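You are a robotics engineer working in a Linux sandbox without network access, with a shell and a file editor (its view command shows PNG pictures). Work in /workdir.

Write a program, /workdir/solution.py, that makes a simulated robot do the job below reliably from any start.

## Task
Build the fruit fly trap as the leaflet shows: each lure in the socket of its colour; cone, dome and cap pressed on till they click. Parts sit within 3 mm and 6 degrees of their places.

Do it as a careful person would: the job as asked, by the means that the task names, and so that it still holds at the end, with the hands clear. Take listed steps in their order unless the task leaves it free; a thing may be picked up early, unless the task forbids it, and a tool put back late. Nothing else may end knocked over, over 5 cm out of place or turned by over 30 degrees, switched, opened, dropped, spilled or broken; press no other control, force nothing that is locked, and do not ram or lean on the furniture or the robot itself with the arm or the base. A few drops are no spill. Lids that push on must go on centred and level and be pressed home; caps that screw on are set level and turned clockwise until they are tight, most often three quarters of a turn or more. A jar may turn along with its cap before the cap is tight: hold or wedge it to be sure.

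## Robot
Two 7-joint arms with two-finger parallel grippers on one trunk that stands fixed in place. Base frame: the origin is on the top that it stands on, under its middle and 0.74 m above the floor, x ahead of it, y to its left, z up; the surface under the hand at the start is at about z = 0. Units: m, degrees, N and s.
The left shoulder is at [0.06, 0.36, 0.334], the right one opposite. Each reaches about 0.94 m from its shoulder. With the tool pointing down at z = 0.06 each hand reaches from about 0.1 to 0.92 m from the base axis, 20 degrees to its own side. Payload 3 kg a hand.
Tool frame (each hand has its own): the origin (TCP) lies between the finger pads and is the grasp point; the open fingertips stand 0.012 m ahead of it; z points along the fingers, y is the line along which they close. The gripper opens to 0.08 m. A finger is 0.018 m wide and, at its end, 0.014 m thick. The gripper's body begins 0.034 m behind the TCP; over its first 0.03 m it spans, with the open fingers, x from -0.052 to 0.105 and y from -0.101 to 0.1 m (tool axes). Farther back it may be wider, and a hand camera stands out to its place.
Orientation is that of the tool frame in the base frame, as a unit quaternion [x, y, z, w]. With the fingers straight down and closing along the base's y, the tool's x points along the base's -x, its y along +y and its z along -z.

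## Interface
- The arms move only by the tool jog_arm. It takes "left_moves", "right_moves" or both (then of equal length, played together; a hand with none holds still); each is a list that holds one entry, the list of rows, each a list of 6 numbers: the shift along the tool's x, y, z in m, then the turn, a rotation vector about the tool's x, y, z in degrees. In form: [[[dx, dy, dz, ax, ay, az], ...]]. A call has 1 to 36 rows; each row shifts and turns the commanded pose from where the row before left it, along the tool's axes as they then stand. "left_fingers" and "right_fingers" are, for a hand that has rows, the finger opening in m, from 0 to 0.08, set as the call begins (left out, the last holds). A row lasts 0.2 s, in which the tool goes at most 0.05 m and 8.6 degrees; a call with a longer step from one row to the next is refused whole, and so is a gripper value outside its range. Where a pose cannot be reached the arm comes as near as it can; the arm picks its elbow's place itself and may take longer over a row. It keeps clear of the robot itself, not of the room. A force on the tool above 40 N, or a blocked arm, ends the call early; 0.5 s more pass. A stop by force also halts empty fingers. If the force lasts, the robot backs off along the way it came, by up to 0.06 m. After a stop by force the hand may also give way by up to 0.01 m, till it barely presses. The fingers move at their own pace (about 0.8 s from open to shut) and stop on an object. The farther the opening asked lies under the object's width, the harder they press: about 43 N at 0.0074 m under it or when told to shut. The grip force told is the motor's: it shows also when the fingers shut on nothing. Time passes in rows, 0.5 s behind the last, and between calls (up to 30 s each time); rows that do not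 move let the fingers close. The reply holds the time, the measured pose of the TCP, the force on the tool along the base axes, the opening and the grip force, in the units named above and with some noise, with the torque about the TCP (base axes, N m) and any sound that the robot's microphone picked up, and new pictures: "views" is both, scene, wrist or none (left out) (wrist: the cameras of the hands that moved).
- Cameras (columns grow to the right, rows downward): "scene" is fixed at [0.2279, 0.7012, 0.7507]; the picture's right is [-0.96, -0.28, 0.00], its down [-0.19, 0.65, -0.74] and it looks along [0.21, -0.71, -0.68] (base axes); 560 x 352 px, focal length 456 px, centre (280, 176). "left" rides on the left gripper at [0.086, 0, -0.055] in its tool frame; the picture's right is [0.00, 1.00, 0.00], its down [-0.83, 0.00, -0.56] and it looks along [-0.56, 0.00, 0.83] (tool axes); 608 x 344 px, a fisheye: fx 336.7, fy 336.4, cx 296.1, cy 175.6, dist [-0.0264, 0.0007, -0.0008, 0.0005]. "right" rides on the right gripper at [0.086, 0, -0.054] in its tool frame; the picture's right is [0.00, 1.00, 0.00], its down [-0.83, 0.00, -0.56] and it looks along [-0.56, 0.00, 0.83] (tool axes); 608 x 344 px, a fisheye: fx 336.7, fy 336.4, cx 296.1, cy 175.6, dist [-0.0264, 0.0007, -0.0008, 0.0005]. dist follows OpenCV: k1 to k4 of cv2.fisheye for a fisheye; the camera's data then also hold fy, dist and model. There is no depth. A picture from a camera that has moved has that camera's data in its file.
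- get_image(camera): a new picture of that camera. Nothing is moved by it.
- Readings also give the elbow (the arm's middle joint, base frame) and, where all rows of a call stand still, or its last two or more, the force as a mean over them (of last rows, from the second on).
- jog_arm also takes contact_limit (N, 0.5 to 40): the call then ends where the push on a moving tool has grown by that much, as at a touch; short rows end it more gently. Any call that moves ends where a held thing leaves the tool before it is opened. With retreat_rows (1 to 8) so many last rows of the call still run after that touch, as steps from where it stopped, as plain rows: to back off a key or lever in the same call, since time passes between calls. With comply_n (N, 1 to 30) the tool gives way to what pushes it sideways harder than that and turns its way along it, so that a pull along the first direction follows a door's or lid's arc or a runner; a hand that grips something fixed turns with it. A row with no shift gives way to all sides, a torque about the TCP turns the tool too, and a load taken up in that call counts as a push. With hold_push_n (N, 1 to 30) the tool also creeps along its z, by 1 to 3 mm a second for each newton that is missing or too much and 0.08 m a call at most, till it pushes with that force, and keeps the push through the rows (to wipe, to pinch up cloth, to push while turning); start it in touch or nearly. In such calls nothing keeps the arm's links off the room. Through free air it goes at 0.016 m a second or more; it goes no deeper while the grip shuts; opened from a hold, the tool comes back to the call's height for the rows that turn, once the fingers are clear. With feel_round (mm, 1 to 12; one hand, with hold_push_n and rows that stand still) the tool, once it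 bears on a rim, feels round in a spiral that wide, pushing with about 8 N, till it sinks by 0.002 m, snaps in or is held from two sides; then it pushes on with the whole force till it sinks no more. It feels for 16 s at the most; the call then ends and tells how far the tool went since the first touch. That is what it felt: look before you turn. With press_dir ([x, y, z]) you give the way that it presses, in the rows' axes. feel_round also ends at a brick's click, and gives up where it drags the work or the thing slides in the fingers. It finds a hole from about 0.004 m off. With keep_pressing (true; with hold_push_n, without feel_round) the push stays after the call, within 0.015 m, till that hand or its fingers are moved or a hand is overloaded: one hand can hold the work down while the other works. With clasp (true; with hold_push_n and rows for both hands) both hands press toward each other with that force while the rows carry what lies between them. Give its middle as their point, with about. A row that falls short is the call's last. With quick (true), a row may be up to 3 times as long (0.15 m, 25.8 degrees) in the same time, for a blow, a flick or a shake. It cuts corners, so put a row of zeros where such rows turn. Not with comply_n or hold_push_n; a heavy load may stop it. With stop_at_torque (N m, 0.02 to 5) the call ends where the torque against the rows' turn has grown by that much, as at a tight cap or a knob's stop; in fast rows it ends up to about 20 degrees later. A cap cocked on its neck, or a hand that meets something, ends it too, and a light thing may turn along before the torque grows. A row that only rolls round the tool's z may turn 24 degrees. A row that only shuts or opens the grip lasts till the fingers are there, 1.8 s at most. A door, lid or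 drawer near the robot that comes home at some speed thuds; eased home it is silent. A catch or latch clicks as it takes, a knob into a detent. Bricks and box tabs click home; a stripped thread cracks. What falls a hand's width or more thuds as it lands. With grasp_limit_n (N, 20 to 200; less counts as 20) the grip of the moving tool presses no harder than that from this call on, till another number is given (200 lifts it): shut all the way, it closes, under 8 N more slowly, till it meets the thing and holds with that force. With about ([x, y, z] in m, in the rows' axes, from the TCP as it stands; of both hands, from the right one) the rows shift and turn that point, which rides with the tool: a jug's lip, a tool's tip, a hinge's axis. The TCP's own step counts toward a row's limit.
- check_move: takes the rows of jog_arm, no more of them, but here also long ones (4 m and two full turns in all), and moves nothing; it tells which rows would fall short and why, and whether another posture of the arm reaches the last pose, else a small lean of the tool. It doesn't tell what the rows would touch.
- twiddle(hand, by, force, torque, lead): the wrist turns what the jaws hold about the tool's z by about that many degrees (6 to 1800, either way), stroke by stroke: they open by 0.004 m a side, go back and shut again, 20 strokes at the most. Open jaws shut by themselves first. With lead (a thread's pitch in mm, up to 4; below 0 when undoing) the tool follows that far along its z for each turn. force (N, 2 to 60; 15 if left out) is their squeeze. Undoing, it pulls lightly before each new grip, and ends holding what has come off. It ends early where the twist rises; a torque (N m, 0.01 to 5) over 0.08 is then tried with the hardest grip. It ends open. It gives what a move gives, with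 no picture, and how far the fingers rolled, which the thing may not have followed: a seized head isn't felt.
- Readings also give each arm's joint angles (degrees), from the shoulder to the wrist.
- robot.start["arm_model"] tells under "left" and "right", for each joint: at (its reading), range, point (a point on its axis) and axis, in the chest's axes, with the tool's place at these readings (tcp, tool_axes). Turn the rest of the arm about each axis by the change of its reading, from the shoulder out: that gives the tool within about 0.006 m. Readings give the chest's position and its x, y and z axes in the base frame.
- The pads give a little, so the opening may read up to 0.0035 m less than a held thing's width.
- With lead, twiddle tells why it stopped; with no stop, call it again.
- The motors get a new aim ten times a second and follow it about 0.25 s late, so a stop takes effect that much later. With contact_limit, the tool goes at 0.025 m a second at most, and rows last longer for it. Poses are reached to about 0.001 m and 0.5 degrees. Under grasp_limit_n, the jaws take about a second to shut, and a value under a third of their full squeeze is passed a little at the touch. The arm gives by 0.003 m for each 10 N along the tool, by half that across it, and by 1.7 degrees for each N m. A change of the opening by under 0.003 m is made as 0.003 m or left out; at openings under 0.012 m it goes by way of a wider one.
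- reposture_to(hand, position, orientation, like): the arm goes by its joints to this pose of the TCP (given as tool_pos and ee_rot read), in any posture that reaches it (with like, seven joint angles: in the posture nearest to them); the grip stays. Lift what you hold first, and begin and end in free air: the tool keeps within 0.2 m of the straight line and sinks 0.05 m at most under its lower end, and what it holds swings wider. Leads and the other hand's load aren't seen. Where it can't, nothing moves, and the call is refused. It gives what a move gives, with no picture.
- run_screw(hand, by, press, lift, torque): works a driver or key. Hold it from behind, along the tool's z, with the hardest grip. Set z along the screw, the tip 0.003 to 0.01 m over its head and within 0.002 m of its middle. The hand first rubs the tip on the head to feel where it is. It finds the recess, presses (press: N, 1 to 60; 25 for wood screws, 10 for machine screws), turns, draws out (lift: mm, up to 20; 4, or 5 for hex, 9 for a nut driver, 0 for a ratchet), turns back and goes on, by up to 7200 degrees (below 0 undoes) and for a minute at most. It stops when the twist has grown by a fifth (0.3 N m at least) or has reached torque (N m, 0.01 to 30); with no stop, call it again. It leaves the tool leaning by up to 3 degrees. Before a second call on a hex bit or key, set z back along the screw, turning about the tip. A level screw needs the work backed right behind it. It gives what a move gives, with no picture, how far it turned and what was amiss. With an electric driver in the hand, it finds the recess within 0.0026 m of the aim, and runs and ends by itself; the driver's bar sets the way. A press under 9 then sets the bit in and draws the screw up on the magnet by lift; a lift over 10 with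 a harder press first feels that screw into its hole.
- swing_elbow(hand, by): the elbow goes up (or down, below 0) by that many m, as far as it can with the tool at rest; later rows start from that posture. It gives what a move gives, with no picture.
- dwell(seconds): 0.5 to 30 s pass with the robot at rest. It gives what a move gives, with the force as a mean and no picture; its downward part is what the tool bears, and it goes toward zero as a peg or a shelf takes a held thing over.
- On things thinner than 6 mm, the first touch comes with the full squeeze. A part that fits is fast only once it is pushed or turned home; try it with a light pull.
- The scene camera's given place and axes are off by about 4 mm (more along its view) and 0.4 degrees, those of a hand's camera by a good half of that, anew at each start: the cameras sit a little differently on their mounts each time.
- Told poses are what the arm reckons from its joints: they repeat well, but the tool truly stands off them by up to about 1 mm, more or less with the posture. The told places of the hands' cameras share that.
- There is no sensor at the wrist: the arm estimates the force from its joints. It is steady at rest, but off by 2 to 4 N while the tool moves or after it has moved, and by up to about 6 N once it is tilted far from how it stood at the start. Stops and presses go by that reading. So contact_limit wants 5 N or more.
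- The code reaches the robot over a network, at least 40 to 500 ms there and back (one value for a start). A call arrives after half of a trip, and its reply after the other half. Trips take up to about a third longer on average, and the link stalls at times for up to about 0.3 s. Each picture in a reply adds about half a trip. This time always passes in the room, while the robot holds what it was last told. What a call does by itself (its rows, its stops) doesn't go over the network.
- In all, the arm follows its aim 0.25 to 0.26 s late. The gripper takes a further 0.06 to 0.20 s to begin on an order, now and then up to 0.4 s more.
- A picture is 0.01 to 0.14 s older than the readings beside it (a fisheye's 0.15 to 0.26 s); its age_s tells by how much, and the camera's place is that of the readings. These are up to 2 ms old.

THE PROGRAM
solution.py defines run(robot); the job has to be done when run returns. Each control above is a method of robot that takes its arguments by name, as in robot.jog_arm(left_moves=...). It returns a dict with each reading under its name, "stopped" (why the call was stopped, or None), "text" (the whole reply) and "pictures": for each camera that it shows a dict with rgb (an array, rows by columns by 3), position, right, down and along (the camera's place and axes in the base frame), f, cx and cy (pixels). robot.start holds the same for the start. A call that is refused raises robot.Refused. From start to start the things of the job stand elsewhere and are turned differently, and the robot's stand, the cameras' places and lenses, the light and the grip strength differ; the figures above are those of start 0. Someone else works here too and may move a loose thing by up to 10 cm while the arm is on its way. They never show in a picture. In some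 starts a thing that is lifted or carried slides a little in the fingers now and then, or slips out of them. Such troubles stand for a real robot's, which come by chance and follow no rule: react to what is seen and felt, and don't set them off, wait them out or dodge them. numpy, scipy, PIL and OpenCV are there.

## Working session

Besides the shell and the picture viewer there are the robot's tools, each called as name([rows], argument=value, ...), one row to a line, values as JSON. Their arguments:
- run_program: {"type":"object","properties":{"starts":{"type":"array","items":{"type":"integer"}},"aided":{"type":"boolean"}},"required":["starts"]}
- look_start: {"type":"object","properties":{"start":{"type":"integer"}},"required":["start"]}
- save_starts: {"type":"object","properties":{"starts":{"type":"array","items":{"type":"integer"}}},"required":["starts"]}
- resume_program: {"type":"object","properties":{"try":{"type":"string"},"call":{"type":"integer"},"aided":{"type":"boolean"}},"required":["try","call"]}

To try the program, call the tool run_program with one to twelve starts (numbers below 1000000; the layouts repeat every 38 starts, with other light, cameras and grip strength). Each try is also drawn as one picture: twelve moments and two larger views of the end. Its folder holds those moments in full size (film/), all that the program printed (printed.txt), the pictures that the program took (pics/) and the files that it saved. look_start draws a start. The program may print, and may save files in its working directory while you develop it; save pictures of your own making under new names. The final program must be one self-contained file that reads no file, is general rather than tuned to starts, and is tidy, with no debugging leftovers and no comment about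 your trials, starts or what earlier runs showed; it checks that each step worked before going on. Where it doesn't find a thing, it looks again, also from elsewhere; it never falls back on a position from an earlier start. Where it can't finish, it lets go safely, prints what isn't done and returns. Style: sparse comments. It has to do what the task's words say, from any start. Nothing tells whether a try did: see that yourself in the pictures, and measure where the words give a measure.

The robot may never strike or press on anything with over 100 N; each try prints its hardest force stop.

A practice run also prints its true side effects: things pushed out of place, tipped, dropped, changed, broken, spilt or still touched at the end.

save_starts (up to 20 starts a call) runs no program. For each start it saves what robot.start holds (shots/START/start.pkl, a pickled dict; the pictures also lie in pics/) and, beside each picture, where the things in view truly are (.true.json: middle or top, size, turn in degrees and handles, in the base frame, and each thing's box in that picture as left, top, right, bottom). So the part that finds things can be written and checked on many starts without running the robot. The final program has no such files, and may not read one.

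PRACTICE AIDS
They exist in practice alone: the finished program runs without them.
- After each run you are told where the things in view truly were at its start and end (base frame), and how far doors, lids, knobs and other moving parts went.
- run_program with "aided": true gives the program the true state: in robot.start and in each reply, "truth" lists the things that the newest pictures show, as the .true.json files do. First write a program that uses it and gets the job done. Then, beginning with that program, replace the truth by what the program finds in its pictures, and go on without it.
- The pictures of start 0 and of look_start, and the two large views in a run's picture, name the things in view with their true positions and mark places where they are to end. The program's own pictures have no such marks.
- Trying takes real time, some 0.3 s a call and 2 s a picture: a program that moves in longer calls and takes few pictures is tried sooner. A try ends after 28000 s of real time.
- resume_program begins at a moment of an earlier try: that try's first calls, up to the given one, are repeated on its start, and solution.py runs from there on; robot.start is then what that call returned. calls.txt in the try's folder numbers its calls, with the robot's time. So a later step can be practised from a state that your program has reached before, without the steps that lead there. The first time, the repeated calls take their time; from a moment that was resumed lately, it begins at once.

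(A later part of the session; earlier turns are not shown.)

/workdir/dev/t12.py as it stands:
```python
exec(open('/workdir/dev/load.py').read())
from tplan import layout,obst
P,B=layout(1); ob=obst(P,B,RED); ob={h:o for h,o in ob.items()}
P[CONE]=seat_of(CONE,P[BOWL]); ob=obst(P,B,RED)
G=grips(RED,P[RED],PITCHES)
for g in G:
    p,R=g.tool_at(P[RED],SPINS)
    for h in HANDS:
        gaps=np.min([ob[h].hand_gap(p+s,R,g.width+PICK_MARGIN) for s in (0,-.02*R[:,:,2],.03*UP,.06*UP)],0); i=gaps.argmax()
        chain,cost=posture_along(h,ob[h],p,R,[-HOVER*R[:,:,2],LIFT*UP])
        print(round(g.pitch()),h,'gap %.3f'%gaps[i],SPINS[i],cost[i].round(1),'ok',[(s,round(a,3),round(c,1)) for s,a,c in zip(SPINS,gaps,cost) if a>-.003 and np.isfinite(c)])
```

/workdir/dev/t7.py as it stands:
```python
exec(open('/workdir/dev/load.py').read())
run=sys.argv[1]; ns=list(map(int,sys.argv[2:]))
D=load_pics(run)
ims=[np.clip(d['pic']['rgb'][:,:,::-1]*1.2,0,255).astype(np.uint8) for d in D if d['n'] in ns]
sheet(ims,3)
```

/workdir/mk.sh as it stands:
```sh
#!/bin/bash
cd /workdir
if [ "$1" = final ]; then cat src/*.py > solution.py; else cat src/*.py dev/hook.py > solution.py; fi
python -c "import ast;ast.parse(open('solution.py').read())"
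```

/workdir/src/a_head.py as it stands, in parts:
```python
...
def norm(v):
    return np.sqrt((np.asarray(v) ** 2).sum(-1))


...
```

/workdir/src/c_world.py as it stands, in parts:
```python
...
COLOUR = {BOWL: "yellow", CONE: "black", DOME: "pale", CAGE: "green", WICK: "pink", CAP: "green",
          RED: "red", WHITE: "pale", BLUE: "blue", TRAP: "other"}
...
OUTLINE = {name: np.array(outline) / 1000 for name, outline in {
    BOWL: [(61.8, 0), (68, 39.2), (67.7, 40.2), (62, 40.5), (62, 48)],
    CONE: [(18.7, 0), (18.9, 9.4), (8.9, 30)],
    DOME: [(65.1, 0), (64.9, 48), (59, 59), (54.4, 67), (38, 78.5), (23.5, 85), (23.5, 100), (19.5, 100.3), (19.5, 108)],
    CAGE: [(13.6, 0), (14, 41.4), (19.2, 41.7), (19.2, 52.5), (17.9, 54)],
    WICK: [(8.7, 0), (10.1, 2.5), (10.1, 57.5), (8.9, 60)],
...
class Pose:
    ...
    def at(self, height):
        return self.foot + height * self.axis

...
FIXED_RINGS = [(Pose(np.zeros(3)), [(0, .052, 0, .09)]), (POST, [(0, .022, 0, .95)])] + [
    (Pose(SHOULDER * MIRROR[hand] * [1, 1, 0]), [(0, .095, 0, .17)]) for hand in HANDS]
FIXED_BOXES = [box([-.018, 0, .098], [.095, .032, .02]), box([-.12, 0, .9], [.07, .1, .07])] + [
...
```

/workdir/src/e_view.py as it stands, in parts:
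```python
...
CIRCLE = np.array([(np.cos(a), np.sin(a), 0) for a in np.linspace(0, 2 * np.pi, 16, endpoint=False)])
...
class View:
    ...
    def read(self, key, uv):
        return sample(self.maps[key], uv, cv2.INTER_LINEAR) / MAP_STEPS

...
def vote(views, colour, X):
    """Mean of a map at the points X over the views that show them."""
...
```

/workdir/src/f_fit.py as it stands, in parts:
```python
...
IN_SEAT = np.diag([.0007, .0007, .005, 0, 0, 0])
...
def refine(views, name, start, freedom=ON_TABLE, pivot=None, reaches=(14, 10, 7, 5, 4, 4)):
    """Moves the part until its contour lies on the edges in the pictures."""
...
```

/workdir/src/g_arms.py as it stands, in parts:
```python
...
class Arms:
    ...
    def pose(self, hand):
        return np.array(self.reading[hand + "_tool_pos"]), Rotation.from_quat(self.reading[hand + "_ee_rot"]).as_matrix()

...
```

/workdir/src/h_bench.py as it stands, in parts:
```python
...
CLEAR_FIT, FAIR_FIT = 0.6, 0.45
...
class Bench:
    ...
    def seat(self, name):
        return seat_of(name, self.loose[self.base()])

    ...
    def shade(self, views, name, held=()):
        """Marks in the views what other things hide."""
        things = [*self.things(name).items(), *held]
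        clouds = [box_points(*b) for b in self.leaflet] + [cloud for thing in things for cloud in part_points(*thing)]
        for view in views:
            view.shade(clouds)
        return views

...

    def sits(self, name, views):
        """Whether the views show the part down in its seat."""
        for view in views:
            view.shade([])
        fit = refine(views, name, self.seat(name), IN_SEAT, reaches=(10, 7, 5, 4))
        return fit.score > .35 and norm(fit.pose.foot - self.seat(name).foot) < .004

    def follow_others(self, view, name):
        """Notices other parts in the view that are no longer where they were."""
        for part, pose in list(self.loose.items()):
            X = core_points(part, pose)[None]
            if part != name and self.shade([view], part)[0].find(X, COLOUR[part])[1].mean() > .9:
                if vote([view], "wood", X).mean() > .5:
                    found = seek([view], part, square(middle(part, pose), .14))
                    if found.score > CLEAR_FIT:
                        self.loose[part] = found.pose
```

```bash
cd /workdir && tail -32 runs/016_start6/log.txt | cut -c1-400; echo ------; grep -n -B3 -A12 "pick dome" runs/016_start7/log.txt | cut -c1-300
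```

```text
[168 306]   confirm dome True 0.79 [ 0.2541 -0.0686  0.    ] err [0.1, 0.4, 0.0] tilt 0/0.0
[177 320]   held w 47.9 err [-0.8, 0.4, 0.0] tilt 0/0.2 | seen 0.52 d [-1.0, 0.6, -0.1] 0.6 err [-1.3, 0.7, -0.1] tilt 0/0.6
[177 320]   confirm bowl True 0.74 [0.1876 0.146  0.    ] err [0.6, 0.0, 0.0] tilt 0/0.0 yaw 0.4
[183 329]      probe True 18.2[-0.6,-0.8] F-2 13.9[-0.0,0.2] F-1 10.7[-0.1,0.1] F-1 1.2[0.2,0.4] F0
[191 339]      press True 1.2[0.3,0.6] F4 1.2[0.0,0.6] F5 1.1[0.3,0.7] F11 1.1[0.3,0.6] F12 1.0[0.1,0.8] F17 0.9[0.3,0.8] F19 0.1[-0.1,0.9] F22 0.1[-0.2,0.9] F6
[194 344]   confirm trap True 0.83 [0.1886 0.1467 0.    ] err [0.6, 0.7, -0.0] tilt 0/0.0
[194 344]   done dome [([0.188, 0.146, 0.094], 0, [0.04, 0.148]), ([0.188, 0.146, 0.024], 0, [0.0, 0.048])]
[194 344] === pick cage left pitch -24 cost 0.5
[199 357]   confirm cage True 0.86 [ 0.2715 -0.3843  0.    ] err [-1.5, -0.3, 0.0] tilt 0/0.0
[208 372]   held w 36.1 err [-2.0, 0.8, 7.5] tilt 0/0.2 | seen 0.76 d [0.4, 0.2, -7.9] 0.3 err [-1.7, 1.1, -0.4] tilt 0/0.4
[208 372]   confirm trap True 0.76 [0.1876 0.1466 0.    ] err [-0.4, 0.6, -0.0] tilt 0/0.0
[210 374]   held w 36.1 err [-1.7, 1.0, -0.2] tilt 1/0.4 | seen 0.87 d [-0.3, -0.1, -0.0] 0.1 err [-2.1, 0.9, -0.2] tilt 1/0.3
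[210 374]   confirm trap True 0.76 [0.1875 0.1462 0.    ] err [-0.5, 0.2, 0.0] tilt 0/0.0
[217 382]      probe False 52.4[0.6,-0.3] F-0 47.9[-0.5,-0.2] F-1 44.9[0.0,0.1] F-2 39.1[0.0,-0.1] F-2! 51.4[-0.1,0.0] F-3
[220 386]   held w 36.1 err [-1.3, 1.2, -0.3] tilt 0/0.1 | seen 0.86 d [0.1, 0.2, -0.1] 0.1 err [-1.2, 1.3, -0.5] tilt 0/0.2
[220 386]   confirm trap True 0.77 [0.1876 0.1462 0.    ] err [-0.4, 0.2, 0.0] tilt 0/0.0
[227 394]      probe False 51.8[-0.2,0.2] F-2 47.9[-0.2,0.3] F-2 45.2[0.0,0.2] F-3 39.0[-0.2,0.0] F-0! 52.1[0.0,0.3] F-2
[232 401]      probe False 52.1[0.9,-0.6] F-2 47.5[1.6,0.1] F-1 45.3[1.7,0.1] F-1 40.4[1.7,0.1] F2! 52.4[1.6,0.2] F-1
[237 407]      probe False 51.2[1.0,0.8] F-1 48.5[0.3,1.1] F-2 44.8[1.1,1.7] F-2 39.9[1.2,1.0] F-0! 52.3[0.9,1.6] F-2
[241 416]      probe True 52.3[-0.3,1.7] F-3 47.5[-0.9,0.6] F-1 45.0[-0.9,2.1] F-1 3.3[-0.5,0.4] F-1
[242 418]      press True 3.3[-0.4,0.4] F-1
[245 422]   confirm trap True 0.74 [0.1877 0.1462 0.    ] err [-1.3, 0.2, 0.0] tilt 0/0.0
[245 422]   done cage [([0.189, 0.146, 0.133], 0, [0.106, 0.16]), ([0.189, 0.146, 0.024], 0, [0.0, 0.048])]
[245 422] === pick wick right pitch 0 cost 0.2
[249 432]   confirm wick True 0.90 [0.368  0.0474 0.    ] err [-1.0, 0.4, 0.0] tilt 0/0.0
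[256 443]    .. ['heard: thud', 'stopped (right hand): the held thing left the tool; the commanded pose is now the measured one']
[256 443]    hop failed 2
Trying again: the wick left the fingers.
[257 445] search wick
[261 453]    seek wick 2 0.81 [0.261 0.186 0.01 ] [ 0.26 -0.96  0.  ] err [-0.2, 1.4, 0.1] tilt 90/90.0
Not fitted: wick, cap, because no hand can get at the wick.
[263 459] end cpu 26
------
34-[130 229]      press True -0.0[0.6,-0.9] F1
35-[133 233]   confirm bowl True 0.89 [ 0.2373 -0.0141  0.    ] err [0.3, 0.9, -0.0] tilt 0/0.0 yaw -0.1
36-[133 233]   done blue lure [([0.199, -0.002, 0.036], 0, [0.004, 0.068]), ([0.237, -0.015, 0.024], 0, [0.0, 0.048])]
37:[133 233] === pick dome left pitch 0 cost 0.2
38-[138 245]   confirm dome True 0.85 [ 0.3733 -0.2085  0.    ] err [0.3, 0.5, 0.0] tilt 0/0.0
39-[140 245]    TRUTH moved dome [0.373, -0.209, 0.054] [0.412, -0.16, 0.054] 0
40-[141 246]    TRUTH moved dome [0.412, -0.16, 0.054] [0.416, -0.154, 0.054] 0
41-Trying again: the fingers missed the dome.
42:[145 256] === pick dome left pitch 0 cost 0.2
43-[147 258]    seek dome 1 0.73 [ 0.416 -0.153  0.   ] [0. 0. 1.] err [-0.1, 0.5, 0.0] tilt 0/0.0
44-[147 258]   confirm dome True 0.17 [ 0.4159 -0.1535  0.    ] err [-0.1, 0.5, 0.0] tilt 0/0.0
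45:[147 258] === pick dome left pitch 0 cost 0.1
46-[149 262]   confirm dome True 0.86 [ 0.4164 -0.1546  0.    ] err [0.4, -0.6, 0.0] tilt 0/0.0
47-[158 274]   held w 46.7 err [0.3, 0.4, -0.3] tilt 0/0.3 | seen 0.51 d [0.0, 0.4, -0.0] 0.1 err [0.3, 0.7, -0.3] tilt 0/0.4
48-[158 274]   confirm bowl True 0.73 [ 0.2363 -0.0147  0.    ] err [-0.7, 0.3, -0.0] tilt 0/0.0 yaw -0.1
49-[164 283]      probe True 17.7[-0.3,-0.2] F-2 13.9[-0.5,-0.3] F-1 10.9[0.5,0.1] F-1 1.8[0.1,-0.2] F1!
50-[171 292]      press True 1.6[0.2,-0.1] F4 1.5[0.3,-0.2] F8 1.5[0.2,-0.2] F11 1.4[0.2,-0.3] F13 1.4[0.3,-0.5] F19 0.5[0.0,-0.0] F20 0.5[0.1,-0.1] F5
51-[174 296]   confirm trap True 0.81 [ 0.2356 -0.015   0.    ] err [-0.4, 1.0, 0.0] tilt 0/0.0
52-[174 296]   done dome [([0.236, -0.016, 0.094], 0, [0.04, 0.148]), ([0.236, -0.016, 0.024], 0, [0.0, 0.048])]
53-[174 296] === pick cage right pitch 0 cost 0.3
54-[178 306]   confirm cage True 0.80 [ 0.4271 -0.4343  0.    ] err [1.1, -0.3, 0.0] tilt 0/0.0
55-[187 320]   held w 36.9 err [0.3, 1.3, 0.4] tilt 0/0.2 | seen 0.82 d [0.6, -0.3, 0.2] 0.1 err [0.8, 1.0, 0.6] tilt 0/0.3
56-[187 320]   confirm trap True 0.87 [ 0.2364 -0.0145  0.    ] err [0.4, 1.5, 0.0] tilt 0/0.0
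57-[193 331]      probe True 51.8[0.3,0.3] F1 48.2[-0.6,-0.0] F-0 45.3[0.5,-0.1] F0 3.1[-0.5,-0.0] F1
```

```bash
cd /workdir && python dev/t7.py 016_start8 200 222 124 && cp /tmp/m1.png /tmp/a.png && python dev/t7.py 016_start6 259 261 245 && python -c "
import cv2,numpy as np
cv2.imwrite('/tmp/m1.png',np.vstack([cv2.imread('/tmp/a.png'),cv2.imread('/tmp/m1.png')]))"
```

```text
(no output)
```

View /tmp/m1.png

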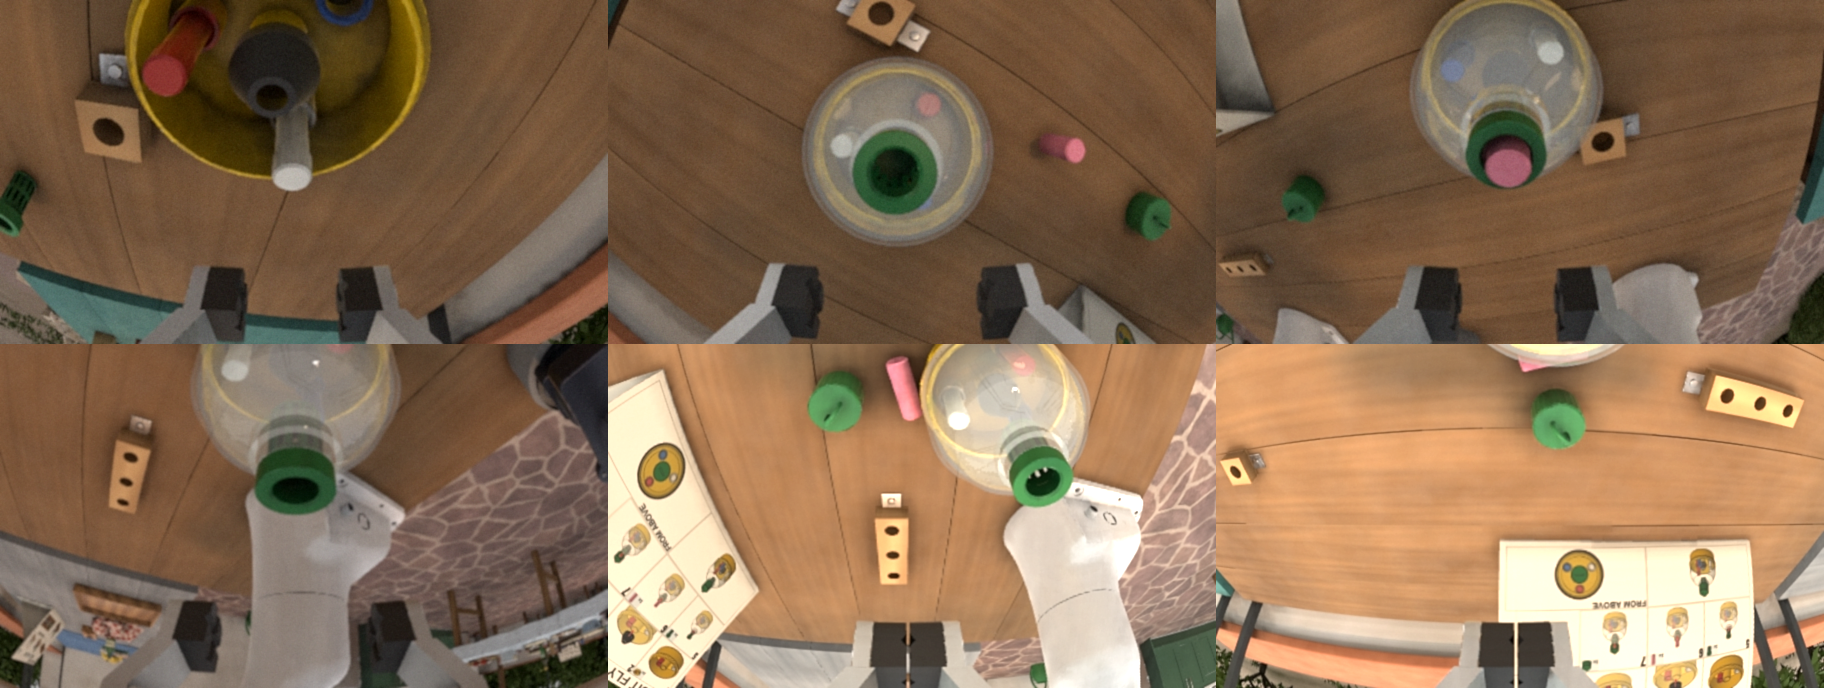

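```bash
cd /workdir && python - <<'E'
import re
p='src/h_bench.py'; s=open(p).read()
old=s[s.index('    def sits('):s.index('    def follow_others')]
new='''    def sits(self, name, views):
        """Whether the views show the part down in its seat."""
        seat, (radius, height) = self.seat(name), OUTLINE[name][-1]
        for view in views:
            view.shade([])
        fit = refine(views, name, seat, IN_SEAT, reaches=(10, 7, 5, 4))
        if fit.score > FAIR_FIT:
            return norm(fit.pose.foot - seat.foot) < .004
        return vote(views, COLOUR[name], (seat.at(height) + .8 * radius * CIRCLE)[None]).mean() > .4

'''
open(p,'w').write(s.replace(old,new))
p='src/c_world.py'; s=open(p).read()
s=s.replace("[(0, .095, 0, .17)]","[(0, .091, 0, .17)]")
open(p,'w').write(s)
E
./mk.sh; cat dev/lib.py; python dev/tplan.py 1 0 6; python dev/t12.py
```

```text
import glob,sys,os
os.chdir('/workdir'); sys.path.insert(0,'/workdir/dev')
exec('\n'.join(open(f).read() for f in sorted(glob.glob('/workdir/src/*.py'))))
1 [0.361 0.201] 4s cone r36:9 | red  r-48:15> r0:1 | whit l12:3 | blue l0:1 | dome r0:1 | cage l0:2 | wick r0:2 | cap r0:1
0 [0.255 0.109] 2s cone r0:1 | red  r-24:8 | whit r0:1 | blue r0:1 | dome l0:1 | cage l-24:5 | wick l0:3 | cap l0:1
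6 [0.184 0.143] 5s cone l12:5 | red  r-24:8 | whit r0:1 | blue l60:20> r-12:1 | dome r0:1 | cage l24:5 | wick r0:3 | cap r0:1
-72 left gap -0.034 0.0 inf ok []
-72 right gap -0.034 75.0 inf ok []
-60 left gap -0.014 210.0 4.1 ok []
-60 right gap -0.014 210.0 inf ok []
-48 left gap 0.004 165.0 inf ok []
-48 right gap 0.004 165.0 0.4 ok [(np.float64(150.0), np.float64(0.003), np.float64(0.4)), (np.float64(165.0), np.float64(0.004), np.float64(0.4)), (np.float64(180.0), np.float64(-0.003), np.float64(0.3))]
-36 left gap 0.001 165.0 inf ok []
-36 right gap 0.001 165.0 inf ok [(np.float64(150.0), np.float64(0.001), np.float64(0.5)), (np.float64(180.0), np.float64(-0.002), np.float64(2.2))]
-24 left gap -0.013 165.0 inf ok []
-24 right gap -0.013 165.0 inf ok []
-12 left gap -0.023 120.0 inf ok []
-12 right gap -0.023 120.0 inf ok []
0 left gap -0.023 135.0 inf ok []
0 right gap -0.023 135.0 inf ok []
12 left gap -0.028 0.0 inf ok []
12 right gap -0.028 300.0 inf ok []
24 left gap -0.028 0.0 inf ok []
24 right gap -0.028 15.0 inf ok []
36 left gap -0.028 0.0 inf ok []
36 right gap -0.028 0.0 2.4 ok []
48 left gap -0.016 345.0 8.5 ok []
48 right gap -0.016 345.0 0.5 ok []
60 left gap 0.004 345.0 1.7 ok [(np.float64(330.0), np.float64(0.003), np.float64(6.8)), (np.float64(345.0), np.float64(0.004), np.float64(1.7))]
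60 right gap 0.004 345.0 0.3 ok [(np.float64(330.0), np.float64(0.003), np.float64(0.4)), (np.float64(345.0), np.float64(0.004), np.float64(0.3))]
72 left gap 0.004 345.0 3.6 ok [(np.float64(345.0), np.float64(0.004), np.float64(3.6))]
72 right gap 0.004 345.0 5.3 ok [(np.float64(345.0), np.float64(0.004), np.float64(5.3))]
```

run_program(starts=[1,2,3,4,5,9,10,11], aided=true)

```text
start 1: the program ran to its end; ended at 288 s after 135 calls; force stops 0; side effects: none; picture: runs/017_start1/film.png
truly, at the start (base frame, m): trap bowl middle [0.361, 0.201, 0.024], turned -63.0 degrees; red lure middle [0.168, 0.317, 0.032], turned -38.0 degrees; white lure middle [0.167, 0.611, 0.032], turned 163.0 degrees; blue lure middle [0.434, 0.476, 0.032], turned 9.0 degrees; green wick cage middle [0.305, -0.157, 0.027], turned -112.0 degrees; pink wick middle [0.431, -0.019, 0.03], turned 86.0 degrees; black entry cone middle [0.225, 0.322, 0.015], turned -131.0 degrees; clear dome middle [0.169, -0.023, 0.054], turned -124.0 degrees; green hanger cap middle [0.349, 0.372, 0.028], turned -129.0 degrees; leaflet middle [0.647, 0.444, 0.133], turned -84.0 degrees
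truly, at the end (base frame, m): trap bowl middle [0.362, 0.202, 0.024], turned -63.0 degrees; red lure middle [0.168, 0.317, 0.032], turned -38.0 degrees; white lure middle [0.167, 0.611, 0.032], turned 163.0 degrees; blue lure middle [0.434, 0.476, 0.032], turned 9.0 degrees; green wick cage middle [0.305, -0.157, 0.027], turned -112.0 degrees; pink wick middle [0.431, -0.019, 0.03], turned 86.0 degrees; black entry cone middle [0.362, 0.202, 0.049], turned -131.0 degrees; clear dome middle [0.169, -0.023, 0.054], turned -124.0 degrees; green hanger cap middle [0.349, 0.372, 0.028], turned -129.0 degrees
Trying again: the hand did not get down to the red lure.
Trying again: the hand did not get down to the red lure.
Trying again: the hand did not get down to the red lure.
Trying again: the hand did not get down to the red lure.
Trying again: the hand did not get down to the red lure.
Trying again: the hand did not get down to the red lure.
Trying again: the hand did not get down to the red lure.
Trying again: the hand did not get down to the red lure.
Trying again: the hand did not get down to the red lure.
Trying again: the hand did not get down to the red lure.
Trying again: the hand did not get down to the red lure.
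Trying again: the hand did not get down to the red lure.
Not fitted: red lure, white lure, blue lure, dome, cage, wick, cap, because the red lure could not be fitted.

start 2: the program ran to its end; ended at 377 s after 219 calls; force stops 0; side effects: none; picture: runs/017_start2/film.png
truly, at the start (base frame, m): trap bowl middle [0.214, -0.043, 0.024], turned 113.0 degrees; red lure middle [0.337, 0.042, 0.032], turned 110.0 degrees; white lure middle [0.439, 0.105, 0.032], turned -122.0 degrees; blue lure middle [0.49, 0.144, 0.032], turned 131.0 degrees; green wick cage middle [0.374, -0.083, 0.027], turned -2.0 degrees; pink wick middle [0.424, -0.091, 0.03], turned 37.0 degrees; clear dome middle [0.488, -0.284, 0.054], turned -71.0 degrees; green hanger cap middle [0.316, 0.153, 0.028], turned -79.0 degrees; leaflet middle [0.653, 0.072, 0.133], turned -84.0 degrees
truly, at the end (base frame, m): trap bowl middle [0.214, -0.044, 0.024], turned 113.0 degrees; red lure middle [0.177, -0.059, 0.036], turned 80.0 degrees; white lure middle [0.246, -0.068, 0.036], turned 147.0 degrees; blue lure middle [0.22, -0.004, 0.036], turned 116.0 degrees; green wick cage middle [0.215, -0.044, 0.133], turned 73.0 degrees; pink wick middle [0.215, -0.044, 0.14], turned -26.0 degrees; black entry cone middle [0.214, -0.044, 0.049], turned 95.0 degrees; clear dome middle [0.214, -0.044, 0.094], turned -69.0 degrees; green hanger cap middle [0.214, -0.044, 0.168], turned -94.0 degrees

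start 3: the program ran to its end; ended at 397 s after 238 calls; force stops 0; side effects: none; picture: runs/017_start3/film.png
truly, at the start (base frame, m): trap bowl middle [0.153, 0.135, 0.024], turned 85.0 degrees; red lure middle [0.462, 0.106, 0.032], turned -55.0 degrees; white lure middle [0.4, 0.259, 0.032], turned 147.0 degrees; blue lure middle [0.339, 0.368, 0.032], turned 8.0 degrees; green wick cage middle [0.276, -0.201, 0.027], turned 178.0 degrees; pink wick middle [0.274, -0.251, 0.03], turned 47.0 degrees; black entry cone middle [0.314, 0.286, 0.015], turned -176.0 degrees; clear dome middle [0.311, -0.038, 0.054], turned 162.0 degrees; green hanger cap middle [0.341, 0.105, 0.028], turned 7.0 degrees; leaflet middle [0.641, 0.338, 0.133], turned -80.0 degrees
truly, at the end (base frame, m): trap bowl middle [0.152, 0.135, 0.024], turned 84.0 degrees; red lure middle [0.113, 0.139, 0.036], turned 95.0 degrees; white lure middle [0.169, 0.098, 0.036], turned 177.0 degrees; blue lure middle [0.176, 0.167, 0.036], turned 52.0 degrees; green wick cage middle [0.152, 0.135, 0.133], turned 13.0 degrees; pink wick middle [0.153, 0.135, 0.14], turned -27.0 degrees; black entry cone middle [0.152, 0.135, 0.049], turned 153.0 degrees; clear dome middle [0.152, 0.135, 0.094], turned -106.0 degrees; green hanger cap middle [0.152, 0.135, 0.168], turned -98.0 degrees

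start 4: the program ran to its end; ended at 193 s after 101 calls; force stops 0; side effects: none; picture: runs/017_start4/film.png
truly, at the start (base frame, m): trap bowl middle [0.533, -0.203, 0.024], turned 35.0 degrees; red lure middle [0.176, 0.317, 0.032], turned -18.0 degrees; white lure middle [0.36, 0.196, 0.032], turned 118.0 degrees; blue lure middle [0.501, 0.116, 0.032], turned -142.0 degrees; green wick cage middle [0.219, 0.064, 0.027], turned -164.0 degrees; pink wick middle [0.316, -0.322, 0.03], turned 40.0 degrees; black entry cone middle [0.214, 0.217, 0.015], turned -40.0 degrees; clear dome middle [0.133, -0.161, 0.054], turned 59.0 degrees; green hanger cap middle [0.396, -0.033, 0.028], turned 115.0 degrees; leaflet middle [0.632, 0.179, 0.133], turned -91.0 degrees
truly, at the end (base frame, m): trap bowl middle [0.532, -0.202, 0.024], turned 36.0 degrees; red lure middle [0.509, -0.17, 0.036], turned 146.0 degrees; white lure middle [0.465, 0.102, 0.008], turned 61.0 degrees; blue lure middle [0.501, 0.116, 0.032], turned -142.0 degrees; green wick cage middle [0.219, 0.064, 0.027], turned -164.0 degrees; pink wick middle [0.316, -0.322, 0.03], turned 40.0 degrees; black entry cone middle [0.532, -0.202, 0.049], turned -120.0 degrees; clear dome middle [0.133, -0.161, 0.054], turned 59.0 degrees; green hanger cap middle [0.396, -0.033, 0.028], turned 115.0 degrees
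Trying again: the white lure left the fingers.
Not fitted: white lure, blue lure, dome, cage, wick, cap, because no hand can get at the white lure.

start 5: the program ran to its end; ended at 449 s after 263 calls; force stops 0; side effects: none; picture: runs/017_start5/film.png
truly, at the start (base frame, m): trap bowl middle [0.227, 0.009, 0.024], turned 132.0 degrees; red lure middle [0.295, -0.135, 0.032], turned 159.0 degrees; white lure middle [0.37, 0.348, 0.032], turned 119.0 degrees; blue lure middle [0.392, -0.046, 0.032], turned 35.0 degrees; green wick cage middle [0.486, -0.351, 0.027], turned 110.0 degrees; pink wick middle [0.298, -0.336, 0.03], turned 147.0 degrees; black entry cone middle [0.384, 0.184, 0.015], turned -67.0 degrees; clear dome middle [0.373, -0.231, 0.054], turned 3.0 degrees; green hanger cap middle [0.386, 0.088, 0.028], turned -144.0 degrees; leaflet middle [0.645, -0.002, 0.133], turned -89.0 degrees
truly, at the end (base frame, m): trap bowl middle [0.228, 0.011, 0.024], turned 132.0 degrees; red lure middle [0.198, -0.016, 0.036], turned -141.0 degrees; white lure middle [0.265, -0.002, 0.036], turned -62.0 degrees; blue lure middle [0.219, 0.05, 0.036], turned -175.0 degrees; green wick cage middle [0.228, 0.011, 0.133], turned 131.0 degrees; pink wick middle [0.228, 0.01, 0.14], turned 148.0 degrees; black entry cone middle [0.228, 0.011, 0.049], turned -66.0 degrees; clear dome middle [0.228, 0.011, 0.094], turned 52.0 degrees; green hanger cap middle [0.228, 0.011, 0.168], turned 171.0 degrees

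start 9: the program ran to its end; ended at 540 s after 282 calls; force stops 0; side effects: none; picture: runs/017_start9/film.png
truly, at the start (base frame, m): trap bowl middle [0.166, 0.032, 0.024], turned 46.0 degrees; red lure middle [0.179, 0.407, 0.032], turned 60.0 degrees; white lure middle [0.351, 0.599, 0.032], turned 37.0 degrees; blue lure middle [0.331, 0.34, 0.032], turned 46.0 degrees; green wick cage middle [0.157, -0.207, 0.027], turned 44.0 degrees; pink wick middle [0.239, -0.177, 0.03], turned -33.0 degrees; black entry cone middle [0.41, 0.124, 0.015], turned -3.0 degrees; clear dome middle [0.436, -0.076, 0.054], turned -147.0 degrees; green hanger cap middle [0.32, 0.272, 0.028], turned -119.0 degrees; leaflet middle [0.564, 0.279, 0.133], turned -93.0 degrees
truly, at the end (base frame, m): trap bowl middle [0.166, 0.032, 0.024], turned 46.0 degrees; red lure middle [0.137, 0.06, 0.036], turned -71.0 degrees; white lure middle [0.157, -0.007, 0.036], turned 37.0 degrees; blue lure middle [0.204, 0.043, 0.036], turned -29.0 degrees; green wick cage middle [0.166, 0.032, 0.133], turned -46.0 degrees; pink wick middle [0.165, 0.033, 0.14], turned -18.0 degrees; black entry cone middle [0.166, 0.032, 0.049], turned 27.0 degrees; clear dome middle [0.166, 0.032, 0.094], turned -164.0 degrees; green hanger cap middle [0.166, 0.032, 0.168], turned -135.0 degrees
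Trying again: the dome left the fingers.
Trying again: the fingers missed the dome.

start 10: the program ran to its end; ended at 753 s after 332 calls; force stops 0; side effects: none; picture: runs/017_start10/film.png
truly, at the start (base frame, m): trap bowl middle [0.299, 0.076, 0.024], turned 21.0 degrees; red lure middle [0.174, 0.175, 0.032], turned -31.0 degrees; white lure middle [0.345, 0.372, 0.032], turned 169.0 degrees; blue lure middle [0.419, 0.081, 0.032], turned -22.0 degrees; green wick cage middle [0.267, -0.255, 0.027], turned 120.0 degrees; pink wick middle [0.176, -0.085, 0.03], turned 113.0 degrees; black entry cone middle [0.37, 0.22, 0.015], turned 34.0 degrees; clear dome middle [0.315, -0.119, 0.054], turned -158.0 degrees; green hanger cap middle [0.094, 0.073, 0.028], turned 74.0 degrees; leaflet middle [0.616, 0.145, 0.133], turned -86.0 degrees
truly, at the end (base frame, m): trap bowl middle [0.3, 0.076, 0.024], turned 21.0 degrees; red lure middle [0.286, 0.113, 0.036], turned -61.0 degrees; white lure middle [0.275, 0.045, 0.036], turned -129.0 degrees; blue lure middle [0.339, 0.07, 0.036], turned 39.0 degrees; green wick cage middle [0.267, -0.255, 0.027], turned 120.0 degrees; pink wick middle [0.176, -0.085, 0.03], turned 113.0 degrees; black entry cone middle [0.3, 0.076, 0.049], turned -25.0 degrees; clear dome middle [0.312, 0.133, 0.081], turned -141.0 degrees; green hanger cap middle [0.094, 0.073, 0.028], turned 74.0 degrees
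Trying again: the dome left the fingers.
Trying again: the dome left the fingers.
Trying again: the dome left the fingers.
Not fitted: dome, cage, wick, cap, because the dome is nowhere to be seen.

start 11: the program ran to its end; ended at 477 s after 254 calls; force stops 0; side effects: none; picture: runs/017_start11/film.png
truly, at the start (base frame, m): trap bowl middle [0.296, 0.174, 0.024], turned 47.0 degrees; red lure middle [0.42, 0.245, 0.032], turned -133.0 degrees; white lure middle [0.384, 0.448, 0.032], turned -10.0 degrees; green wick cage middle [0.128, -0.176, 0.027], turned -120.0 degrees; pink wick middle [0.182, -0.045, 0.03], turned -72.0 degrees; black entry cone middle [0.446, 0.353, 0.015], turned 49.0 degrees; clear dome middle [0.495, -0.143, 0.054], turned 14.0 degrees; green hanger cap middle [0.473, 0.089, 0.028], turned 133.0 degrees; leaflet middle [0.657, 0.183, 0.133], turned -93.0 degrees
truly, at the end (base frame, m): trap bowl middle [0.3, 0.177, 0.024], turned 47.0 degrees; red lure middle [0.271, 0.204, 0.036], turned -58.0 degrees; white lure middle [0.291, 0.138, 0.036], turned -115.0 degrees; blue lure middle [0.338, 0.189, 0.036], turned -36.0 degrees; green wick cage middle [0.3, 0.177, 0.133], turned -180.0 degrees; pink wick middle [0.3, 0.176, 0.14], turned -27.0 degrees; black entry cone middle [0.3, 0.177, 0.049], turned 64.0 degrees; clear dome middle [0.3, 0.177, 0.094], turned 43.0 degrees; green hanger cap middle [0.3, 0.177, 0.168], turned 146.0 degrees
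```

```bash
cd /workdir && for s in 1; do echo "== $s"; sed -n 1,30p runs/017_start$s/log.txt | cut -c1-330; done; echo; echo == 4; tail -12 runs/017_start4/log.txt | cut -c1-300; echo == 9; grep -A32 -m1 "pick dome" runs/017_start9/log.txt | cut -c1-300; echo == 10;  grep -A70 -m1 "pick dome" runs/017_start10/log.txt | cut -c1-300
```

```text
== 1
[32 69] survey {'left': [1.1, -0.4, 1.8, -2.7, 3.2, -0.4], 'right': [2.2, 0.4, 1.1, -0.7, 0.4, 1.8]} boxes 12 missing [] 
[32 69] === pick cone right pitch 36 cost 1.6
[35 91]   confirm cone True 0.78 [0.2247 0.3229 0.    ] err [-0.3, 0.9, 0.0] tilt 0/0.0
[44 106]   held w 37.1 err [-0.6, 1.6, -0.4] tilt 0/0.3 | seen 0.46 d [0.3, -0.3, 0.0] 0.9 err [-0.6, 1.3, -0.4] tilt 0/1.1
[44 106]   confirm bowl True 0.74 [0.36   0.2027 0.    ] err [-1.0, 1.7, 0.0] tilt 0/0.0 yaw -0.3
[50 116]      probe True 21.1[-0.2,0.4] F-1 16.6[0.4,-0.0] F-1 14.4[-0.1,-0.4] F-1 1.3[1.2,0.6] F3
[55 124]      press True 1.1[1.2,0.6] F6 1.1[1.3,0.6] F9 0.9[1.2,0.7] F13 0.1[1.1,0.8] F14 0.1[1.1,0.8] F3
[58 129]   confirm bowl True 0.86 [0.3611 0.2034 0.    ] err [-0.9, 1.4, 0.0] tilt 0/0.0 yaw 0.1
[58 129]   done cone [([0.362, 0.202, 0.049], 0, [0.034, 0.064]), ([0.362, 0.202, 0.024], 0, [0.0, 0.048])]
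[58 129] === pick red lure right pitch -48 cost 4.7
[61 138]   confirm red lure True 0.87 [0.1669 0.3175 0.    ] err [-1.1, 0.5, 0.0] tilt 0/0.0
[62 138]    CANNOT REACH
Trying again: the hand did not get down to the red lure.
[63 140] === pick red lure right pitch 60 cost 6.4
[66 149]   confirm red lure True 0.86 [0.1667 0.3185 0.    ] err [-1.3, 1.5, 0.0] tilt 0/0.0
[67 149]    CANNOT REACH
Trying again: the hand did not get down to the red lure.
[68 151] === pick red lure left pitch 60 cost 7.4
[73 163]   confirm red lure True 0.87 [0.1685 0.3175 0.    ] err [0.5, 0.5, 0.0] tilt 0/0.0
[74 163]    CANNOT REACH
Trying again: the hand did not get down to the red lure.
[75 164] === pick red lure right pitch -48 cost 12.6
[80 176]   confirm red lure True 0.88 [0.1667 0.3175 0.    ] err [-1.3, 0.5, 0.0] tilt 0/0.0
[81 176]    CANNOT REACH
Trying again: the hand did not get down to the red lure.
[82 179] === pick red lure right pitch 60 cost 14.6
[86 189]   confirm red lure True 0.87 [0.1671 0.3184 0.    ] err [-0.9, 1.4, 0.0] tilt 0/0.0
[87 189]    CANNOT REACH
Trying again: the hand did not get down to the red lure.
[88 191] === pick red lure left pitch 60 cost 15.1

== 4
[81 155]      press True 1.4[0.2,-1.0] F1
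[84 159]   confirm bowl True 0.78 [ 0.5323 -0.2021  0.    ] err [0.3, -0.1, 0.0] tilt 0/0.0 yaw -1.5
[84 159]   done red lure [([0.509, -0.17, 0.036], 0, [0.004, 0.068]), ([0.532, -0.202, 0.024], 0, [0.0, 0.048])]
[84 159] === pick white lure right pitch 0 cost 0.2
[87 168]   confirm white lure True 0.88 [0.3595 0.1971 0.    ] err [-0.5, 1.1, 0.0] tilt 0/0.0
[94 178]    .. ['stopped (right hand): the held thing left the tool; the commanded pose is now the measured one']
[94 178]    hop failed 2
Trying again: the white lure left the fingers.
[95 180] search white lure
[99 188]    seek white lure 2 0.90 [0.436 0.119 0.008] [ 0.87 -0.49  0.02] err [-1.3, 1.7, 0.4] tilt 89/89.0
Not fitted: white lure, blue lure, dome, cage, wick, cap, because no hand can get at the white lure.
[101 193] end cpu 20
== 9
[149 294] === pick dome right pitch 0 cost 0.2
[151 300]   confirm dome True 0.86 [ 0.4369 -0.0752  0.    ] err [0.9, 0.8, 0.0] tilt 0/0.0
Trying again: the dome left the fingers.
[157 310] search dome
[161 319]    seek dome 2 0.85 [ 0.444 -0.068  0.   ] [0. 0. 1.] err [0.7, 0.4, 0.0] tilt 0/0.0
[161 319] === pick dome right pitch 0 cost 0.2
[163 323]   confirm dome True 0.88 [ 0.445  -0.0678  0.    ] err [2.0, 0.2, 0.0] tilt 0/0.0
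Trying again: the fingers missed the dome.
[170 335] === pick dome right pitch 0 cost 0.2
[172 337]    seek dome 1 0.78 [ 0.508 -0.022  0.   ] [0. 0. 1.] err [0.6, 0.4, 0.0] tilt 0/0.0
[172 337]   confirm dome True 0.11 [ 0.5076 -0.0216  0.    ] err [0.6, 0.4, 0.0] tilt 0/0.0
[172 337] === pick dome right pitch 0 cost 0.1
[174 342]   confirm dome True 0.82 [ 0.5068 -0.021   0.    ] err [-0.2, 1.0, 0.0] tilt 0/0.0
[183 356]   held w 46.9 err [0.4, 1.3, -0.5] tilt 0/0.4 | seen 0.57 d [0.1, 0.4, 0.1] 0.3 err [0.5, 1.5, -0.4] tilt 0/0.5
[183 356]   confirm bowl True 0.69 [ 0.166   0.0333 -0.    ] err [1.0, 0.3, -0.0] tilt 0/0.0 yaw -0.5
[189 366]      probe True 17.5[-0.2,0.2] F0 14.3[0.3,-0.5] F1 10.8[-0.2,0.4] F2 1.6[0.9,0.7] F5!
[195 375]      press True 1.5[0.9,0.8] F5 1.4[0.9,1.1] F11 1.4[0.8,1.2] F14 1.2[0.9,1.7] F16 0.1[0.7,2.1] F19 0.0[0.7,1.5] F4
[198 380]   confirm trap True 0.82 [ 0.166   0.0334 -0.    ] err [0.0, 0.4, -0.0] tilt 0/0.0
[198 380]   done dome [([0.166, 0.033, 0.094], 0, [0.04, 0.148]), ([0.166, 0.033, 0.024], 0, [0.0, 0.048])]
[198 380] === pick cage left pitch -12 cost 0.5
[203 391]   confirm cage True 0.74 [ 0.1573 -0.2077  0.    ] err [0.3, -0.7, 0.0] tilt 0/0.0
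[212 406]   held w 37.4 err [-2.0, 0.0, -0.3] tilt 0/0.8 | seen 0.69 d [0.3, 0.1, 0.1] 0.2 err [-1.8, 0.0, -0.3] tilt 0/0.9
[212 406]   confirm trap True 0.82 [ 0.1651  0.0327 -0.    ] err [-0.9, -0.3, -0.0] tilt 0/0.0
[219 416]      probe False 51.8[0.1,-0.3] F1 48.7[0.1,0.0] F1 45.0[-0.1,-0.2] F2 36.9[0.3,-0.6] F0! 51.9[-0.1,0.1] F-0
[223 422]   held w 37.4 err [-1.2, 1.0, -0.5] tilt 0/0.9 | seen 0.71 d [0.4, -0.4, 0.1] 0.4 err [-1.0, 0.7, -0.4] tilt 0/1.1
[223 422]   confirm trap True 0.84 [ 0.1655  0.0327 -0.    ] err [-0.5, -0.3, -0.0] tilt 0/0.0
[229 435]      probe True 51.8[-0.1,0.2] F-1 47.8[0.2,-0.1] F-1 44.7[0.2,0.0] F-1 3.7[-0.7,-0.2] F1
[230 436]      press True 3.7[-0.7,-0.2] F1
[233 441]   confirm trap True 0.78 [ 0.1658  0.0321 -0.    ] err [-0.2, 0.1, -0.0] tilt 0/0.0
[233 441]   done cage [([0.166, 0.032, 0.133], 0, [0.106, 0.16]), ([0.166, 0.032, 0.024], 0, [0.0, 0.048])]
[233 441] === pick wick left pitch 0 cost 0.2
[235 450]   confirm wick True 0.88 [ 0.2391 -0.1768  0.    ] err [0.1, 0.2, 0.0] tilt 0/0.0
[243 463]   held w 16.7 err [-0.2, 0.4, -0.3] tilt 2/0.9 | seen 0.55 d [0.1, -0.8, 0.0] 0.5 err [-0.1, -0.1, -0.3] tilt 2/1.2
== 10
[135 259] === pick dome left pitch 0 cost 0.2
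[140 270]   confirm dome True 0.83 [ 0.3158 -0.1209  0.    ] err [0.8, -1.9, 0.0] tilt 0/0.0
[149 285]   held w 47.3 err [1.6, 0.7, 0.2] tilt 0/0.6 | seen 0.42 d [-0.7, 0.4, -0.0] 0.4 err [1.2, 1.0, 0.2] tilt 0/0.9
[149 285]    seek bowl 1 0.00 [0. 0. 0.] [0. 0. 1.] err [-300.0, -76.0, 0.0] tilt 0/0.0 yaw -21.0
[149 285]   confirm bowl False 0.08 [0.3004 0.075  0.    ] err [0.4, -1.0, 0.0] tilt 0/0.0 yaw -0.5
[149 285] search bowl
[153 294]    seek bowl 2 0.00 [0. 0. 0.] [0. 0. 1.] err [-300.0, -76.0, 0.0] tilt 0/0.0 yaw -21.0
[155 298]    seek bowl 3 0.44 [0.301 0.075 0.   ] [0. 0. 1.] err [0.7, -0.9, 0.0] tilt 0/0.0 yaw -161.0
[157 303]    seek bowl 4 0.00 [0. 0. 0.] [0. 0. 1.] err [-300.0, -76.0, 0.0] tilt 0/0.0 yaw -21.0
[160 314]    .. ['heard: thud', 'stopped (left hand): the held thing left the tool; the commanded pose is now the measured one']
[160 314]    hop failed 2
Trying again: the dome left the fingers.
[161 316] search dome
[165 324]    seek dome 2 0.65 [0.288 0.552 0.   ] [0. 0. 1.] err [-0.1, -0.0, 0.0] tilt 0/0.0
[165 324] === pick dome left pitch 0 cost 2.7
[169 334]   confirm dome True 0.74 [0.2899 0.5534 0.    ] err [1.9, 1.4, 0.0] tilt 0/0.0
Trying again: the dome left the fingers.
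[175 343] search dome
[179 352]    seek dome 2 0.49 [0.293 0.553 0.   ] [0. 0. 1.] err [1.9, -0.1, 0.0] tilt 0/0.0
[182 360]    seek dome 3 0.43 [0.293 0.551 0.   ] [0. 0. 1.] err [2.5, -1.8, 0.0] tilt 0/0.0
[184 365]    seek dome 4 0.48 [0.288 0.554 0.   ] [0. 0. 1.] err [-3.5, 1.3, 0.0] tilt 0/0.0
[198 400]    seek dome 11 0.62 [0.29  0.554 0.   ] [0. 0. 1.] err [-0.8, 0.7, 0.0] tilt 0/0.0
[198 400] === pick dome left pitch 0 cost 2.5
[202 411]   confirm dome True 0.76 [0.2926 0.5546 0.    ] err [1.6, 1.6, 0.0] tilt 0/0.0
[209 427]    split hop 1
[210 428]    split hop 1
[211 430]    split hop 1
[214 435]   held w 46.7 err [1.8, 2.7, 5.1] tilt 6/0.4 | seen 0.39 d [-1.6, -6.1, -4.8] 3.5 err [0.8, -0.2, 0.2] tilt 6/3.7
[214 435]    seek bowl 1 0.00 [0. 0. 0.] [0. 0. 1.] err [-300.0, -76.0, 0.0] tilt 0/0.0 yaw -21.0
[214 435]   confirm bowl True 0.54 [0.3009 0.0757 0.    ] err [0.9, -0.3, 0.0] tilt 0/0.0 yaw -0.5
[217 440]   held w 46.4 err [1.0, -0.1, 6.1] tilt 2/0.2 | seen 0.41 d [0.6, -0.1, -5.7] 0.3 err [1.4, -0.1, 0.4] tilt 2/0.2
[217 440]    seek bowl 1 0.00 [0. 0. 0.] [0. 0. 1.] err [-300.0, -76.0, 0.0] tilt 0/0.0 yaw -21.0
[217 440]   confirm bowl False 0.21 [0.3009 0.0757 0.    ] err [0.9, -0.3, 0.0] tilt 0/0.0 yaw -0.5
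[217 440] search bowl
[221 455]    seek bowl 2 0.35 [0.3   0.076 0.   ] [0. 0. 1.] err [0.1, 0.1, 0.0] tilt 0/0.0 yaw -2.7
[223 460]    seek bowl 3 0.62 [0.3   0.075 0.   ] [0. 0. 1.] err [0.4, -0.8, 0.0] tilt 0/0.0 yaw -3.0
[225 464]   held w 46.4 err [0.6, 0.6, 0.5] tilt 2/0.1 | seen 0.54 d [0.4, -0.1, 0.0] 0.2 err [0.8, 0.5, 0.5] tilt 2/0.3
[225 464]    seek bowl 1 0.00 [0. 0. 0.] [0. 0. 1.] err [-300.0, -76.0, 0.0] tilt 0/0.0 yaw -21.0
[225 464]   confirm bowl False 0.24 [0.3004 0.0752 0.    ] err [0.4, -0.8, 0.0] tilt 0/0.0 yaw -3.0
[225 464] search bowl
[229 479]    seek bowl 2 0.37 [0.3   0.076 0.   ] [0. 0. 1.] err [0.1, -0.1, 0.0] tilt 0/0.0 yaw -1.1
[231 484]    seek bowl 3 0.60 [0.3   0.076 0.   ] [0. 0. 1.] err [0.3, -0.4, 0.0] tilt 0/0.0 yaw -0.9
[233 489]    seek bowl 4 0.50 [0.3   0.076 0.   ] [0. 0. 1.] err [0.3, -0.3, 0.0] tilt 0/0.0 yaw -1.0
[234 493]    .. ['heard: thud', 'stopped (left hand): the held thing left the tool; the commanded pose is now the measured one']
[234 493]    hop failed 2
Trying again: the dome left the fingers.
[235 494] search dome
[239 508]    seek dome 2 0.30 [0.285 0.104 0.066] [ 0.67  0.74 -0.02] err [9.7, 10.8, -16.2] tilt 32/91.0
[241 514]    seek dome 3 0.30 [0.285 0.104 0.066] [ 0.67  0.74 -0.02] err [9.7, 10.8, -16.2] tilt 32/91.0
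[243 519]    seek dome 4 0.28 [0.286 0.103 0.066] [ 0.64  0.77 -0.02] err [8.2, 11.2, -16.2] tilt 32/91.0
[257 553]    seek dome 11 0.27 [0.299 0.096 0.066] [ 0.41  0.91 -0.02] err [9.3, 12.7, -16.2] tilt 32/91.0
[272 589]    seek dome 18 0.27 [0.299 0.096 0.066] [ 0.41  0.91 -0.02] err [9.3, 12.7, -16.2] tilt 32/91.0
[286 625]    seek dome 25 0.27 [0.299 0.096 0.066] [ 0.41  0.91 -0.02] err [9.3, 12.7, -16.2] tilt 32/91.0
[301 668]    seek dome 32 0.21 [0.302 0.141 0.   ] [0. 0. 1.] err [-9.6, 7.7, -27.0] tilt 32/0.0
[315 703]    seek dome 39 0.21 [0.302 0.141 0.   ] [0. 0. 1.] err [-9.6, 7.7, -27.0] tilt 32/0.0
[330 747]    seek dome 46 0.21 [0.302 0.141 0.   ] [0. 0. 1.] err [-9.6, 7.7, -27.0] tilt 32/0.0
Not fitted: dome, cage, wick, cap, because the dome is nowhere to be seen.
[331 753] end cpu 57
```

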